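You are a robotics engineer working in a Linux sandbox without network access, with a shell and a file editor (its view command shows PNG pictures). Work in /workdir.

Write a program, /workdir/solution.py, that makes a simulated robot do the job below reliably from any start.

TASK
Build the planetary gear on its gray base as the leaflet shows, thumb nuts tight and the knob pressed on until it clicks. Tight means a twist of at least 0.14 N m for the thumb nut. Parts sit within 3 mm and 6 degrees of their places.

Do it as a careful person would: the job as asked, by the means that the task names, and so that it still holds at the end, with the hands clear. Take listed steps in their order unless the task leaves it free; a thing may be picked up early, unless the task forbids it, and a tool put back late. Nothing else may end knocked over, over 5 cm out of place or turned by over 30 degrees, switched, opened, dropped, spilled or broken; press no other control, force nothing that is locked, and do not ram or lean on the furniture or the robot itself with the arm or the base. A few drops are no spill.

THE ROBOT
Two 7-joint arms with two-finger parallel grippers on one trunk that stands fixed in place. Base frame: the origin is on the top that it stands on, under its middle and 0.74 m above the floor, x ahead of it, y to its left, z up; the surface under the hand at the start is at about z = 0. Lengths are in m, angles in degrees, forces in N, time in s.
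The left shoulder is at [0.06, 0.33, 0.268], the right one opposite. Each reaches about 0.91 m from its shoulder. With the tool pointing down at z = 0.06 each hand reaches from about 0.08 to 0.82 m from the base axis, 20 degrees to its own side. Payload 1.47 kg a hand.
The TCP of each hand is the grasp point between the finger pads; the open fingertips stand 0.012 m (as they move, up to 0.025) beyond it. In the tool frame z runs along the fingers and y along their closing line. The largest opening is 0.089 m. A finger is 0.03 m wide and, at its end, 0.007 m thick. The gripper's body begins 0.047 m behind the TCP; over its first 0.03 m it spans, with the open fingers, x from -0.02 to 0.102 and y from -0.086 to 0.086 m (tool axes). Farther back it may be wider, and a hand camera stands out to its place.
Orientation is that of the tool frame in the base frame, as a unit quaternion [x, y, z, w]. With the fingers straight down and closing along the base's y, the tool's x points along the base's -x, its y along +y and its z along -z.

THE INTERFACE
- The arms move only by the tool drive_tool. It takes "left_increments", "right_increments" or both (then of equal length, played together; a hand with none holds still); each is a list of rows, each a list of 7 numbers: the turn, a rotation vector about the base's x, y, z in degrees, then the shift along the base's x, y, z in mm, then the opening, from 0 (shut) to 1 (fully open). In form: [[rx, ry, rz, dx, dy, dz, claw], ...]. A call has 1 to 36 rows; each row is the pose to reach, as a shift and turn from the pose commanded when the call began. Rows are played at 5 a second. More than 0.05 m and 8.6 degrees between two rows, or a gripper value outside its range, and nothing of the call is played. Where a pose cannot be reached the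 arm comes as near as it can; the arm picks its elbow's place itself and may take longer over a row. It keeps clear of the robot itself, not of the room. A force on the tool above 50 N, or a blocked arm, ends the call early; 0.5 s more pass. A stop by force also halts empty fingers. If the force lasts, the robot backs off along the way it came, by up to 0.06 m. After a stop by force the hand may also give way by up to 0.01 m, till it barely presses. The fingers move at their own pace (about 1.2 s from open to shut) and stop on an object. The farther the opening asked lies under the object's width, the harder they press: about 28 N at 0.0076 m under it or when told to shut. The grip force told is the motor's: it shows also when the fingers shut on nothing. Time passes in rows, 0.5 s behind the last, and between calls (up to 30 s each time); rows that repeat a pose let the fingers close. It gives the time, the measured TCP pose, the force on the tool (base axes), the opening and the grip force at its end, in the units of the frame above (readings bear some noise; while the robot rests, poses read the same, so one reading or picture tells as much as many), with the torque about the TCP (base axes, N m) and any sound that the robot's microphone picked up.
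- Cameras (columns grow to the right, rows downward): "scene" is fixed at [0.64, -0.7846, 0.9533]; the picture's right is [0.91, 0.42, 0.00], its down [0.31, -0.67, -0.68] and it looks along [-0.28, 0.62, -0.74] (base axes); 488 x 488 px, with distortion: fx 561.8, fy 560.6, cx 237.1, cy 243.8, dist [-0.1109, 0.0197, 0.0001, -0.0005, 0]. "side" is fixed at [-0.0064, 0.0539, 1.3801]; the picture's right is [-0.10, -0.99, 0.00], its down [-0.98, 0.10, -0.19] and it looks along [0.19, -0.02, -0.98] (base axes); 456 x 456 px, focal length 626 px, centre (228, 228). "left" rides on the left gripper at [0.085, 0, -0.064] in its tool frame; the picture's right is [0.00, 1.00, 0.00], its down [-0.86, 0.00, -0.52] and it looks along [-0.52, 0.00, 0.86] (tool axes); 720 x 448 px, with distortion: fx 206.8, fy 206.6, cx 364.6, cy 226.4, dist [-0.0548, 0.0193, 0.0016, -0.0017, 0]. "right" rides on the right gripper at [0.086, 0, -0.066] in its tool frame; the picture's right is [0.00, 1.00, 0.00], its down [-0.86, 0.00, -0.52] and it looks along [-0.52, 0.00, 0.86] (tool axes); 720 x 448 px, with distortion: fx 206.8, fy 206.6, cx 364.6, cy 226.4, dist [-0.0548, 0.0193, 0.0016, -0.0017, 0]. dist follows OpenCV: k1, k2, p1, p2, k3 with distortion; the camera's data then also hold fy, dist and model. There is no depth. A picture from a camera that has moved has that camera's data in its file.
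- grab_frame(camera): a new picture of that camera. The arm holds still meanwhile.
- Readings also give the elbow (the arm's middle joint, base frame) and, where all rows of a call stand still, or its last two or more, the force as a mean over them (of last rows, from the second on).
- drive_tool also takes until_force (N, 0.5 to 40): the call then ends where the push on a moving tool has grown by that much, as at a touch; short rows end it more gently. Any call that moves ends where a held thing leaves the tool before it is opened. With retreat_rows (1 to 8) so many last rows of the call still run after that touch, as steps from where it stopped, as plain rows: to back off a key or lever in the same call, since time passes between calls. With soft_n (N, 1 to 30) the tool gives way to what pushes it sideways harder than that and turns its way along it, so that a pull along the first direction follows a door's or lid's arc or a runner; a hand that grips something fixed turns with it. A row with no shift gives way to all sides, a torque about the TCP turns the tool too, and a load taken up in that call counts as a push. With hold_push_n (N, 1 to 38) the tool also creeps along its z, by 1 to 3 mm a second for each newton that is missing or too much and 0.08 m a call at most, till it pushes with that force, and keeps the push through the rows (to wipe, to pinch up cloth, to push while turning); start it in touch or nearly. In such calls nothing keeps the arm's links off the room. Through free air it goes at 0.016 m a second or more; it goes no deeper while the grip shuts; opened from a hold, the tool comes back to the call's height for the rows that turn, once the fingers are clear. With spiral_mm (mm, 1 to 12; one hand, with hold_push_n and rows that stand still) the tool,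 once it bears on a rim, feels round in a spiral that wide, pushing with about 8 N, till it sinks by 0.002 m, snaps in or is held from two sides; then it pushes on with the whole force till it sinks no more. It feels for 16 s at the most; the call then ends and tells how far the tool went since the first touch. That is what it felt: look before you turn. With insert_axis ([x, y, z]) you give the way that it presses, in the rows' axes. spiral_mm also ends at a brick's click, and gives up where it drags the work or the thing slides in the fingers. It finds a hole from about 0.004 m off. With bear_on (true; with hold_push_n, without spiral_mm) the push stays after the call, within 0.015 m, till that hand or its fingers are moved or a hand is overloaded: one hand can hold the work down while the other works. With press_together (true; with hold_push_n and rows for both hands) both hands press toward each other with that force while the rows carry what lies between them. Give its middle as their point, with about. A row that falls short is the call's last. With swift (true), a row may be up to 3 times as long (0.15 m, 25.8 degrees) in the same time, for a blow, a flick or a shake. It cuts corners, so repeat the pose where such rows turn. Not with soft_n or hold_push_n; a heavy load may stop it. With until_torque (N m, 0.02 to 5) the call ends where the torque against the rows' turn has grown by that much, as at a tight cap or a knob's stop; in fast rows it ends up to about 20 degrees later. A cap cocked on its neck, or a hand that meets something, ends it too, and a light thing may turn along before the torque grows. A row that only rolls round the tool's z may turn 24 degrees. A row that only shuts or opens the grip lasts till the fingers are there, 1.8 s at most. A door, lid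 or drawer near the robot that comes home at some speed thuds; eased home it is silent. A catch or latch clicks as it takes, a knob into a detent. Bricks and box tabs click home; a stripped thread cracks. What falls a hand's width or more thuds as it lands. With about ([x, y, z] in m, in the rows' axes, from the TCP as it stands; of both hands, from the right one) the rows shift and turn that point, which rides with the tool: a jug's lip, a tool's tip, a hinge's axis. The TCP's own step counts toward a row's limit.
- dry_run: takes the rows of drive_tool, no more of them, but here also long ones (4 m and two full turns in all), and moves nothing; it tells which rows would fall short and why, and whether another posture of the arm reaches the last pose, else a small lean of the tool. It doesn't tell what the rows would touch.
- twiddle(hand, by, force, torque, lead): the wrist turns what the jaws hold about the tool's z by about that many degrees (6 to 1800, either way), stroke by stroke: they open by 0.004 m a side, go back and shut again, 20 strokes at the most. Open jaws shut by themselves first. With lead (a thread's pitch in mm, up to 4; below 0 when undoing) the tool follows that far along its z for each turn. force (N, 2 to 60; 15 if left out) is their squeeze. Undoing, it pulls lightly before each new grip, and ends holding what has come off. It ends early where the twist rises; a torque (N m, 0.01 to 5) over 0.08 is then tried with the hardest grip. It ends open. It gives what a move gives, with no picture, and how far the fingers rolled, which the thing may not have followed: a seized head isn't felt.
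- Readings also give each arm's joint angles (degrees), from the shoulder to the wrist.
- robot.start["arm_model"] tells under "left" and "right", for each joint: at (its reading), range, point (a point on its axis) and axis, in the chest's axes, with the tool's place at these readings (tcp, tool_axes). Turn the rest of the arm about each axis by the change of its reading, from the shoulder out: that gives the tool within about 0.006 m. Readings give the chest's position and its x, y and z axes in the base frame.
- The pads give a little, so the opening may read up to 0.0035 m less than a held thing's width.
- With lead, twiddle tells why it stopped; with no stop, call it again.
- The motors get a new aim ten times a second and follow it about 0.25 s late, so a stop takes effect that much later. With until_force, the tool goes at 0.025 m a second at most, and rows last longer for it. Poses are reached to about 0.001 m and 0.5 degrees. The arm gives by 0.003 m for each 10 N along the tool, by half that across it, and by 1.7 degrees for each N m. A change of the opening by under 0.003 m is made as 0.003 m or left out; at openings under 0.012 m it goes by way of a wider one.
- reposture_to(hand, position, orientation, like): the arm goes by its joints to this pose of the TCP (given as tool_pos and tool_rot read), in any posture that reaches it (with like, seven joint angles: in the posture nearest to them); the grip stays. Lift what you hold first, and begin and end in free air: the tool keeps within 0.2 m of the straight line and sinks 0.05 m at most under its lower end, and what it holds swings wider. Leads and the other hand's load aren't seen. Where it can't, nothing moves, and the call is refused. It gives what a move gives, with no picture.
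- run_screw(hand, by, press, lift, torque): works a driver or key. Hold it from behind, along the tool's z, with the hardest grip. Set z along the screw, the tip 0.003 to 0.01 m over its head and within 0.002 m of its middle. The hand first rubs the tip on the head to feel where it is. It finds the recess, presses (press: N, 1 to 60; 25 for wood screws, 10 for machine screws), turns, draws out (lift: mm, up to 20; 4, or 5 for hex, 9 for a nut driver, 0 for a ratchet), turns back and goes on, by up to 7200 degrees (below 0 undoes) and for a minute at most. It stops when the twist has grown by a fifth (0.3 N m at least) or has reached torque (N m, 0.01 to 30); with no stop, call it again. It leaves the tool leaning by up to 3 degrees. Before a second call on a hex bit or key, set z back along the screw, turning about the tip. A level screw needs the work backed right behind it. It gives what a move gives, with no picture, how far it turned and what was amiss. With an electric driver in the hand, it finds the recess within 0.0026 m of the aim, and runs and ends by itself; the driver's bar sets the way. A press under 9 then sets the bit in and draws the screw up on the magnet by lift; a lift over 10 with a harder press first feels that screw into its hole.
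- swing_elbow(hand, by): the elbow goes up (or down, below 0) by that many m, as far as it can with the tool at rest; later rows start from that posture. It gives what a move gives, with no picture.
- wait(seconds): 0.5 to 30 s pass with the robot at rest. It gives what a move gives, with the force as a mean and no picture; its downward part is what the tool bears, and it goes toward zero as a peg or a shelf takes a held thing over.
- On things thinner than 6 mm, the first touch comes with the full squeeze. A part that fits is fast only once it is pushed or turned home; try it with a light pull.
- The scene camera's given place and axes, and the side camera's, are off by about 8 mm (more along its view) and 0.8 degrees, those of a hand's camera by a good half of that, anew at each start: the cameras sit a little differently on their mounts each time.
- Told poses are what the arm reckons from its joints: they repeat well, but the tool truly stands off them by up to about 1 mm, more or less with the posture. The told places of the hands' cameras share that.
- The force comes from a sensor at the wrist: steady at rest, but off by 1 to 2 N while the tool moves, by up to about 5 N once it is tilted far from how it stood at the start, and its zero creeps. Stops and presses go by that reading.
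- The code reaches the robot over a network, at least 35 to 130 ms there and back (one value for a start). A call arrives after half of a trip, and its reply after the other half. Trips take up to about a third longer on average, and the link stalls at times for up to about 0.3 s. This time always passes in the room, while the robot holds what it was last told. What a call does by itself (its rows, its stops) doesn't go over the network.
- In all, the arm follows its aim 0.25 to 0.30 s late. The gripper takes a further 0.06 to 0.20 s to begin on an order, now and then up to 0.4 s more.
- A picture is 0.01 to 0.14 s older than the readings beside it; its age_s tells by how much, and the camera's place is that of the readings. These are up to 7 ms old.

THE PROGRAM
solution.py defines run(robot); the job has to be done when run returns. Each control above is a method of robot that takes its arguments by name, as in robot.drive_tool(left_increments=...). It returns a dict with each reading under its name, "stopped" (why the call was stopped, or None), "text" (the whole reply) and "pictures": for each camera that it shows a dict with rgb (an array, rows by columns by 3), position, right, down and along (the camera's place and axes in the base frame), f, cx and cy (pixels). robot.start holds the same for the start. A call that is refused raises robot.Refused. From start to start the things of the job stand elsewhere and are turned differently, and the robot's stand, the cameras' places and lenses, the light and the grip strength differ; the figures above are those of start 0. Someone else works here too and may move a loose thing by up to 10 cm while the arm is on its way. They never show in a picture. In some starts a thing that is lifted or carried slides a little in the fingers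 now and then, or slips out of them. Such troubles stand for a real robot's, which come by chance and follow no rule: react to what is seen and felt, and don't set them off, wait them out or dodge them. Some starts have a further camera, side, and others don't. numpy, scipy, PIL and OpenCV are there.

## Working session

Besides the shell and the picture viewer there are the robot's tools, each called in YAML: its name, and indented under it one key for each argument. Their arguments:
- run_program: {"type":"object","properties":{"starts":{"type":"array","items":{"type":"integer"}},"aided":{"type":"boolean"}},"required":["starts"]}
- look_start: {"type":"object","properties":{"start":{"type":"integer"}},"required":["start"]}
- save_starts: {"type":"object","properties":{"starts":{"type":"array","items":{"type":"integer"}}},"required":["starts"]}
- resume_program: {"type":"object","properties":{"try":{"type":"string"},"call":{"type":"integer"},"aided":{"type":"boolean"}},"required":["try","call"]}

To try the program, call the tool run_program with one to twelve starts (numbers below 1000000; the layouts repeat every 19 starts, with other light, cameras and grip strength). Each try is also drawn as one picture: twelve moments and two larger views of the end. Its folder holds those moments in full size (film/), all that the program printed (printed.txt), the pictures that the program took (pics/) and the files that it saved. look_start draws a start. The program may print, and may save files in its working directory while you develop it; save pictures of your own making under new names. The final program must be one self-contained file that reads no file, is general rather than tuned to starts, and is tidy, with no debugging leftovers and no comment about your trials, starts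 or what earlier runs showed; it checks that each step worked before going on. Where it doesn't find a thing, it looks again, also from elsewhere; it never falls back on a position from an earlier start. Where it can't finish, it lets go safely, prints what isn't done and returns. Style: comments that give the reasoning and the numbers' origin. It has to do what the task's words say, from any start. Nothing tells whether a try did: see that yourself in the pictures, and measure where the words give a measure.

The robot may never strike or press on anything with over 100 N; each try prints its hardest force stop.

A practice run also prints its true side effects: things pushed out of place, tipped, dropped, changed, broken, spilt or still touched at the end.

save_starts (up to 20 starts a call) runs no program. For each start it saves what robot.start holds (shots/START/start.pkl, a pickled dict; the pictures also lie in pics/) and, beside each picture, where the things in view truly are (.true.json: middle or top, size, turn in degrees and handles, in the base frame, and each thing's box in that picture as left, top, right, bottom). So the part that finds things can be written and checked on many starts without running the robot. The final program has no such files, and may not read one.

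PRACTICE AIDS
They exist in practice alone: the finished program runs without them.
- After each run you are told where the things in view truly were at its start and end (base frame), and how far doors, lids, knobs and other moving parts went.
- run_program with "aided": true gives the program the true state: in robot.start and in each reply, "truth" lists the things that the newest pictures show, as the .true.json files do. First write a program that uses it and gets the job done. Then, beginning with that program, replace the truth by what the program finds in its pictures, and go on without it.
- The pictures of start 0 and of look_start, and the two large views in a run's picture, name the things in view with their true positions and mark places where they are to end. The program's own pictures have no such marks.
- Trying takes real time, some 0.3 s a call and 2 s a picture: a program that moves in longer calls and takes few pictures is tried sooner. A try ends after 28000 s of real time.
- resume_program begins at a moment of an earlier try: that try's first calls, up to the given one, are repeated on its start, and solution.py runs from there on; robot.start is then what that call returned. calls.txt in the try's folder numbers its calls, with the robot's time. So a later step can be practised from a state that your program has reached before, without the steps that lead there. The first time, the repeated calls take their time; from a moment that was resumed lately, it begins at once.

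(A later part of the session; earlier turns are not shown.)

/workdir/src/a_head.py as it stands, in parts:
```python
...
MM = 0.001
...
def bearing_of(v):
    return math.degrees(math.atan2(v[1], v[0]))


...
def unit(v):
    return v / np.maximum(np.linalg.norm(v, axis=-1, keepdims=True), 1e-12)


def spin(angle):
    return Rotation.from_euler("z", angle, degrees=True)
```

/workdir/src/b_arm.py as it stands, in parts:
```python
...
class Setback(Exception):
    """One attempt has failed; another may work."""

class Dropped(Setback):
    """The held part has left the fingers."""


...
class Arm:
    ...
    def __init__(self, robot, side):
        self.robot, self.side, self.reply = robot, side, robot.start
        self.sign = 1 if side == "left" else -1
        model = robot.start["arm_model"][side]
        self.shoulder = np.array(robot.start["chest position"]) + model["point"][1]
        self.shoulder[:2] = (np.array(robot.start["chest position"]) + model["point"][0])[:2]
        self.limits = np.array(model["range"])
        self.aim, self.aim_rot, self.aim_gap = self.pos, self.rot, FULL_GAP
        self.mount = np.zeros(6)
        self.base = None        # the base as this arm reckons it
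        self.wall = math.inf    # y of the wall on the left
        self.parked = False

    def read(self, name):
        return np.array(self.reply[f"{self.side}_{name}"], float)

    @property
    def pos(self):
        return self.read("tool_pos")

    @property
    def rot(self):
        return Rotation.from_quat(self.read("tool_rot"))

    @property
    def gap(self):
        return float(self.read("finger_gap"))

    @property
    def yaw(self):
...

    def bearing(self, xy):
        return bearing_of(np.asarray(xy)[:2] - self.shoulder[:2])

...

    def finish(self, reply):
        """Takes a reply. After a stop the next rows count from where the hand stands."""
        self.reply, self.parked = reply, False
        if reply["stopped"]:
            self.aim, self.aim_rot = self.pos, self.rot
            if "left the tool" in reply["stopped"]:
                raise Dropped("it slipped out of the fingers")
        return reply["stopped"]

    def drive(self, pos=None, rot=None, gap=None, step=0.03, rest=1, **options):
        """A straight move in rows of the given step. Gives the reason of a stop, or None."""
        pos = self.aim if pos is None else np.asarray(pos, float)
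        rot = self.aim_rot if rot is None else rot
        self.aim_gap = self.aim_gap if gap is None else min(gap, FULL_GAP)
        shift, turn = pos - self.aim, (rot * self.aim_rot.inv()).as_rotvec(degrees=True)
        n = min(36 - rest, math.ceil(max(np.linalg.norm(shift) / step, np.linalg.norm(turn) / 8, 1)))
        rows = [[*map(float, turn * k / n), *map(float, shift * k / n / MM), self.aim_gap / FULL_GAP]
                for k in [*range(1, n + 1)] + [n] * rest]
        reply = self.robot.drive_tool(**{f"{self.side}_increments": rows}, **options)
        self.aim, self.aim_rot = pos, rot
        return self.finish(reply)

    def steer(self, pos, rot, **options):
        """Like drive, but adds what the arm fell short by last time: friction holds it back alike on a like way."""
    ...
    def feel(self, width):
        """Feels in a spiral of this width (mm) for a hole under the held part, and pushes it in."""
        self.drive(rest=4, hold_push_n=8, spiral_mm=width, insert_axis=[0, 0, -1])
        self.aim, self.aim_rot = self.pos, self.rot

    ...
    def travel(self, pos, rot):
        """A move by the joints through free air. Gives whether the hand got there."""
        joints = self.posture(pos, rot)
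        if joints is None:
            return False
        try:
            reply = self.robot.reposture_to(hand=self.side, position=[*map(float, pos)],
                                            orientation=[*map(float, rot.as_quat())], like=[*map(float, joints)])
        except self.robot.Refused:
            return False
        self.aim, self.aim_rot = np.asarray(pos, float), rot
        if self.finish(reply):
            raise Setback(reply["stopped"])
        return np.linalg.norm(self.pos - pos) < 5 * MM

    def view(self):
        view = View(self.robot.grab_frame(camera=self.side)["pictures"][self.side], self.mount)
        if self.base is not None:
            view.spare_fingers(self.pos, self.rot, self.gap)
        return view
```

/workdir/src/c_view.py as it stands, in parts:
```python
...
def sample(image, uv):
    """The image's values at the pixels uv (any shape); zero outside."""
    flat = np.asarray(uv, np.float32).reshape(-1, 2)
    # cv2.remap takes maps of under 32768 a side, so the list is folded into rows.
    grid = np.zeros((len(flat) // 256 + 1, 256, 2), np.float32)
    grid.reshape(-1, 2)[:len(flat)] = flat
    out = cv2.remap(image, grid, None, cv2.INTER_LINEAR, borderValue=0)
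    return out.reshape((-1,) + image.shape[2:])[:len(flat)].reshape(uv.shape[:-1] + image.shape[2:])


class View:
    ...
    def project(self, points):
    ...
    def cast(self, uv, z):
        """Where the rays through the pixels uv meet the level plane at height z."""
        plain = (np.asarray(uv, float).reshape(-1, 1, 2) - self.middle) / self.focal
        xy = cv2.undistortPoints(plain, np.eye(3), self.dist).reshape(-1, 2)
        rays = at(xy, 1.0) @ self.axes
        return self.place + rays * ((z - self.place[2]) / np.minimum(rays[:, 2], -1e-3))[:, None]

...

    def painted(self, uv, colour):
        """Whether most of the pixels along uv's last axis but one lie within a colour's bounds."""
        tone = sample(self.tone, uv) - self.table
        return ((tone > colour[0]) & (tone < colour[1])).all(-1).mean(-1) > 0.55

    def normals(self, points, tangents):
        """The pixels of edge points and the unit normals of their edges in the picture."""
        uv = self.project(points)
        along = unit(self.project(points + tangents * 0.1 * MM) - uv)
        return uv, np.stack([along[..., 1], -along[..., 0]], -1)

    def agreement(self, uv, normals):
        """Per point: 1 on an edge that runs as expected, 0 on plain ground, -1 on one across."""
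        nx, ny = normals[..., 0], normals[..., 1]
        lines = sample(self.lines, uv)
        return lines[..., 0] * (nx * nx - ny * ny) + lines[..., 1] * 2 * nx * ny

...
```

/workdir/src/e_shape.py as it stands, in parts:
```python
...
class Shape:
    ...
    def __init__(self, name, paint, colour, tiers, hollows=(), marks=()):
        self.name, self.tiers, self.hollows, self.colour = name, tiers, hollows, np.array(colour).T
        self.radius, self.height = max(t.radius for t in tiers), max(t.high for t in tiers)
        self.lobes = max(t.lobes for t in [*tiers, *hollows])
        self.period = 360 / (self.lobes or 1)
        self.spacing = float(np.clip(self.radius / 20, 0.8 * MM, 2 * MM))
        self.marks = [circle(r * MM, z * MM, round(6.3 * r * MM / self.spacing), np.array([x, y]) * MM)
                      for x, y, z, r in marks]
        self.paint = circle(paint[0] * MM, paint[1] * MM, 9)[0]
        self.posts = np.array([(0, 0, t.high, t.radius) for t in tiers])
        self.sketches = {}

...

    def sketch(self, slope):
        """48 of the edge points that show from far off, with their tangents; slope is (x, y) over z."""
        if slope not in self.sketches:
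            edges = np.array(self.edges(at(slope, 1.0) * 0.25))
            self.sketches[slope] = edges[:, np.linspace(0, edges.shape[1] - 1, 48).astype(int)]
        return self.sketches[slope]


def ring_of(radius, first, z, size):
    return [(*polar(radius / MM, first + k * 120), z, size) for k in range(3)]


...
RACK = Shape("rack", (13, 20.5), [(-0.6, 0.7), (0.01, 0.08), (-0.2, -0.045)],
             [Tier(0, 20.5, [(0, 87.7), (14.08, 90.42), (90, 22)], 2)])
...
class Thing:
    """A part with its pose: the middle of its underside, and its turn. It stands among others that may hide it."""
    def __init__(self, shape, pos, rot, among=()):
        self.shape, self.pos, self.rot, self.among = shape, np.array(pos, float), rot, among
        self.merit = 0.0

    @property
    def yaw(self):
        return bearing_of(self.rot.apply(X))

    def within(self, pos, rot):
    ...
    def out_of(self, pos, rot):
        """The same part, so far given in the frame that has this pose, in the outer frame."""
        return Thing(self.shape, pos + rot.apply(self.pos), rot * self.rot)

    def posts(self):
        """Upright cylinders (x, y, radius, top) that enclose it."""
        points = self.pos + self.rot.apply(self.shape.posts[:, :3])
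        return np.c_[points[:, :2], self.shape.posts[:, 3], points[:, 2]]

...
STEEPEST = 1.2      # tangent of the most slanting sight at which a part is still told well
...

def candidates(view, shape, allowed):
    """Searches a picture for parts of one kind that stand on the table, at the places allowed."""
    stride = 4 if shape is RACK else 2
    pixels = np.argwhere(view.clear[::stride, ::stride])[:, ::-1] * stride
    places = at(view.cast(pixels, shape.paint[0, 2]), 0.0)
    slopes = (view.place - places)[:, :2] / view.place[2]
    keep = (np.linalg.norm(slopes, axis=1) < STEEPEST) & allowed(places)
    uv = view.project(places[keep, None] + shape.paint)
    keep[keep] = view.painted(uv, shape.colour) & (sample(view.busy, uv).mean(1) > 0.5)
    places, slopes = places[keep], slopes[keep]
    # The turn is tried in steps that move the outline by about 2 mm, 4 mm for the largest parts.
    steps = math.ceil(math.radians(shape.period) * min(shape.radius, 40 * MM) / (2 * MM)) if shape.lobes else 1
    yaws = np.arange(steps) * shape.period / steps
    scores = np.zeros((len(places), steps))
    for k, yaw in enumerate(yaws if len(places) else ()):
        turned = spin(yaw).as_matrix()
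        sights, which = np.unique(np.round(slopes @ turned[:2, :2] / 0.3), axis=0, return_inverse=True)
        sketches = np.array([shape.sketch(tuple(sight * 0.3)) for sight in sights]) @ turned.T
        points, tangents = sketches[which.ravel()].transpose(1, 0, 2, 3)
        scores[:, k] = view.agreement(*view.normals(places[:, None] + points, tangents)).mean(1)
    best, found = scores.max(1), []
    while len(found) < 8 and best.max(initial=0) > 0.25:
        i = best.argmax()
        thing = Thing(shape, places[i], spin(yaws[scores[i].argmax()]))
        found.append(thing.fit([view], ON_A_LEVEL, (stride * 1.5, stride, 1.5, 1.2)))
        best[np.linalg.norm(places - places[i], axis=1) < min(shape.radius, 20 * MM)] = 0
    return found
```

```bash
cd /workdir; cp -r src tmp/src_v1; python3 - <<'E'
# ---- arm
p='src/b_arm.py'; s=open(p).read()
s=s.replace("""        self.parked = False

    def read""","""        self.parked = False
        self.held = None        # the part in its fingers, in the tool frame

    def read""")
s=s.replace('''    def bearing(self, xy):''','''    @property
    def load(self):
        """The held part in the robot's frame."""
        return self.held.out_of(self.pos, self.rot)

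    def bearing(self, xy):''')
old=s[s.index("    def finish(self"):s.index("    def drive(self")]
new='''    def finish(self, reply, guarded=False):
        """Takes a reply. After a stop the next rows count from where the hand stands."""
        self.reply, self.parked, stop = reply, False, reply["stopped"]
        if stop:
            self.aim, self.aim_rot = self.pos, self.rot
        if self.held and self.gap < 4 * MM:     # the thinnest part is 8 mm wide
            self.held = None
            raise Lost("it slipped out of the fingers", self.pos)
        if stop and not guarded:
            raise Setback(stop)
        return stop

'''
s=s.replace(old,new)
s=s.replace("        return self.finish(reply)\n\n    def steer","        return self.finish(reply, guarded=bool(options))\n\n    def steer")
s=s.replace('''        if self.finish(reply):
            raise Setback(reply["stopped"])
''','''        self.finish(reply)
''')
s=s.replace('''class Dropped(Setback):
    """The held part has left the fingers."""
''','''class Lost(Setback):
    """A part is not where it should be; it has to be sought near the place given."""

    def __init__(self, why, place):
        super().__init__(why)
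        self.place = place[:2]
''')
s=s.replace('''        self.drive(rest=4, hold_push_n=8, spiral_mm=width, insert_axis=[0, 0, -1])''','''        self.drive(rest=4, hold_push_n=8, spiral_mm=width, insert_axis=[0, 0, -1])''')
open(p,'w').write(s)

# ---- shapes
p='src/e_shape.py'; s=open(p).read()
s=s.replace('''        self.posts = np.array([(0, 0, t.high, t.radius) for t in tiers])
''','''        self.posts = np.array([(0, 0, z, t.radius) for t in tiers
                               for z in np.linspace(t.low, t.high, 2 + int((t.high - t.low) / (12 * MM)))])
''')
old=s[s.index("    def sketch(self"):s.index("def ring_of")]
new='''    def sketch(self, sight):
        """48 of the edge points that show from far off in the direction sight, with their tangents."""
        if sight not in self.sketches:
            edges = np.array(self.edges(unit(np.array(sight)) * 0.25 + Z * self.height / 2))
            self.sketches[sight] = edges[:, np.linspace(0, edges.shape[1] - 1, 48).astype(int)]
        return self.sketches[sight]

    def depth(self, rot):
        """How far the part, turned so, reaches below its origin."""
        up = rot.apply(Z)[2]
        return (self.posts[:, 3] * math.sqrt(max(1 - up * up, 0)) - self.posts[:, 2] * up).max()


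'''
s=s.replace(old,new)
s=s.replace('''        self.merit = 0.0

    @property
    def yaw(self):
        return bearing_of(self.rot.apply(X))
''','''        self.merit = 0.0        # how well its edges showed
        self.rank = 1.0         # how far it is believed against another claim to its spot

    @property
    def yaw(self):
        return bearing_of(self.rot.apply(X))

    @property
    def axis(self):
        return self.rot.apply(Z)

    @property
    def middle(self):
        return self.pos + self.axis * self.shape.height / 2

    @property
    def stands(self):
        """Whether it stands upright on the table."""
        return self.axis[2] > 0.9999 and abs(self.pos[2]) < MM

    def moved(self, by=0.0):
        return Thing(self.shape, self.pos + by, self.rot, self.among)
''')
s=s.replace('''        return np.c_[points[:, :2], self.shape.posts[:, 3], points[:, 2]]''','''        radii = self.shape.posts[:, 3]
        return np.c_[points[:, :2], radii, points[:, 2] + radii * np.linalg.norm(self.axis[:2])]''')
old=s[s.index("def candidates(view"):]
new='''def spins(shape):
    """A part's turns about its axis, in steps that move its outline by about 2 mm, 4 mm for the largest."""
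    steps = math.ceil(math.radians(shape.period) * min(shape.radius, 40 * MM) / (2 * MM)) if shape.lobes else 1
    return [spin(k * shape.period / steps) for k in range(steps)]


def candidates(view, shape, rots, level, allowed, most=8):
    """Searches a picture for parts of one kind, turned in one of the ways rots, that rest at this level.

    All rots have the same tilt. allowed tells which places for a part's middle count.
    """
    stride = 4 if shape is RACK else 2
    half = Z * shape.height / 2
    pixels = np.argwhere(view.clear[::stride, ::stride])[:, ::-1] * stride
    middles = view.cast(pixels, level + shape.depth(rots[0]) + rots[0].apply(half)[2])
    sights = unit(view.place - middles)
    keep = (sights[:, 2] > math.cos(math.atan(STEEPEST))) & allowed(middles)
    # Most of the picture is ruled out by having no edges of the part's colour nearby.
    size = 2 * round(view.focal[0] * shape.radius / view.place[2]) + 7
    keep &= sample(cv2.blur(np.float32(view.coloured(shape.colour) * view.busy), (size, size)), pixels) > 0.1
    middles, sights = middles[keep], sights[keep]
    best, which = np.zeros(len(middles)), np.zeros(len(middles), int)
    for k, rot in enumerate(rots):
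        if k == 0 or (rot.apply(Z) - rots[k - 1].apply(Z)).any():
            uv = view.project(middles[:, None] + rot.apply(shape.paint - half))
            likely = np.flatnonzero(view.painted(uv, shape.colour) & (sample(view.busy, uv).mean(1) > 0.5))
        if len(likely):
            turned = rot.as_matrix()
            keys, key = np.unique(np.round(sights[likely] @ turned * 4), axis=0, return_inverse=True)
            sketches = np.array([shape.sketch(tuple(sight)) for sight in keys]) @ turned.T
            points, tangents = sketches[key.ravel()].transpose(1, 0, 2, 3)
            scores = view.agreement(*view.normals(middles[likely, None] - turned @ half + points, tangents)).mean(1)
            which[likely[scores > best[likely]]] = k
            best[likely] = np.maximum(best[likely], scores)
    found = []
    while len(found) < most and best.max(initial=0) > 0.25:
        i = best.argmax()
        found.append(Thing(shape, middles[i] - rots[which[i]].apply(half), rots[which[i]]))
        found[-1].merit = best[i]
        best[np.linalg.norm(middles - middles[i], axis=1) < min(shape.radius, 20 * MM)] = 0
    return found
'''
s=s.replace(old,new)
open(p,'w').write(s)

p='src/c_view.py'; s=open(p).read()
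old=s[s.index("    def painted(self"):s.index("    def normals(self")]
new='''    def coloured(self, colour):
        """Which pixels lie within a colour's bounds."""
        return cv2.inRange(self.tone, self.table + colour[0], self.table + colour[1]) > 0

    def painted(self, uv, colour):
        """Whether most of the pixels along uv's last axis but one lie within a colour's bounds."""
        tone = sample(self.tone, uv) - self.table
        return ((tone > colour[0]) & (tone < colour[1])).all(-1).mean(-1) > 0.55

'''
s=s.replace(old,new)
s=s.replace('''    flat = np.asarray(uv, np.float32).reshape(-1, 2)
''','''    flat = np.asarray(uv, np.float32).reshape(-1, 2)
''')
open(p,'w').write(s)
E
cat tmp/t11.py tmp/t12.py
```

```text
import os,sys; os.chdir('/workdir'); sys.path.insert(0,'.')
from dev import *
import collections
from multiprocessing import Pool
def job(D):
    r=rec(D); st=pickle.load(open('shots/0/start.pkl','rb'))
    class R: start=st
    c=Builder(R); t0=time.time()
    for arm in c.arms: b=r['cal'][arm.side][1]; arm.base=Thing(BASE,at(b,0.0),spin(b[2]))
    c.base=c.left.base.pos[:2]; c.left.wall=c.base[1]+0.49
    for n in r['survey']+[x[0] for x in r['close']][::2]: c.note(cview(r,n),KINDS)
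    o=D[-7:]+' %.0fs '%(time.time()-t0)
    for sh in KINDS+[PIN]:
        T=[t for t in c.things if t.shape is sh]; tr=[x['centre'] for x in r['truth'] if KIND[x['name']] is sh]
        o+=' '+sh.name[:4]+':'+','.join('%.0f'%(t.merit*100)+('!' if tr and min(np.hypot(*(t.pos-x)[:2]) for x in tr)>0.007 else '') for t in T)
    t0=time.time(); P=[(t,c.plan(t)) for t in c.things if t.shape is not RACK]
    o+='\n    plans %.1fs '%((time.time()-t0)/len(P))+' '.join(t.shape.name[:4]+':'+('NONE' if not p else p[0].side[0]+('' if p[2] else '-relay')) for t,p in P if not p or p[0].side!='left' or not p[2])
    return o
cv2.setNumThreads(1)
with Pool(2) as p: print('\n'.join(p.map(job,RUNS)))
import os,sys; os.chdir('/workdir'); sys.path.insert(0,'.')
from dev import *
import collections
from multiprocessing import Pool
def cell(D):
    r=rec(D); st=pickle.load(open('shots/0/start.pkl','rb'))
    class R: start=st
    c=Builder(R)
    for arm in c.arms: b=r['cal'][arm.side][1]; arm.base=Thing(BASE,at(b,0.0),spin(b[2]))
    c.base=c.left.base.pos[:2]; c.left.wall=c.base[1]+0.49
    return r,c
def job(D):
    r,c=cell(D); col=collections.defaultdict(list); o=''
    V=[cview(r,n) for n in r['survey']]
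    for v in V: c.note(v,KINDS)
    for t in c.things:
        if t.shape in (NUT,BUSHING,KNOB,RACK):
            tb=min(np.hypot(*(t.pos-x['centre'])[:2]) for x in r['truth'] if x['name']=='flanged bushing')<0.008
            for v in V:
                if slope_of(v,t.pos)<1 and t.edges(v)[3]>0.9: col[t.shape.name,bool(tb)].append(np.median(sample(v.tone,v.project(t.pos+t.shape.paint)),0)-v.table)
        if t.shape is RACK: continue
        p=c.plan(t)
        if not p or not p[2]:
            why=[]
            for arm in c.arms:
                W=[tool_for(h,t.pos,t.rot) for h in grips(t.shape,0)]
                why.append((round(arm.distance(t.pos),3),sum(arm.posture(*w) is not None for w in W),round(max(c.clearance(*w,0.035,t) for w in W)*1000)))
            o+='%s %s %s %s %s\n'%(D[-7:],t.shape.name,np.round(t.pos[:2],3),'NONE' if not p else p[0].side,why)
    return o,col
if __name__=='__main__':
  cv2.setNumThreads(1)
  with Pool(2) as p: res=p.map(job,RUNS)
  print(''.join(o for o,_ in res)); col=collections.defaultdict(list)
  for _,cc in res:
    for k in cc: col[k]+=cc[k]
  for k in col: print(k,len(col[k]),np.round(np.percentile(col[k],[0,5,50,95,100],axis=0).T,2).tolist())
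```

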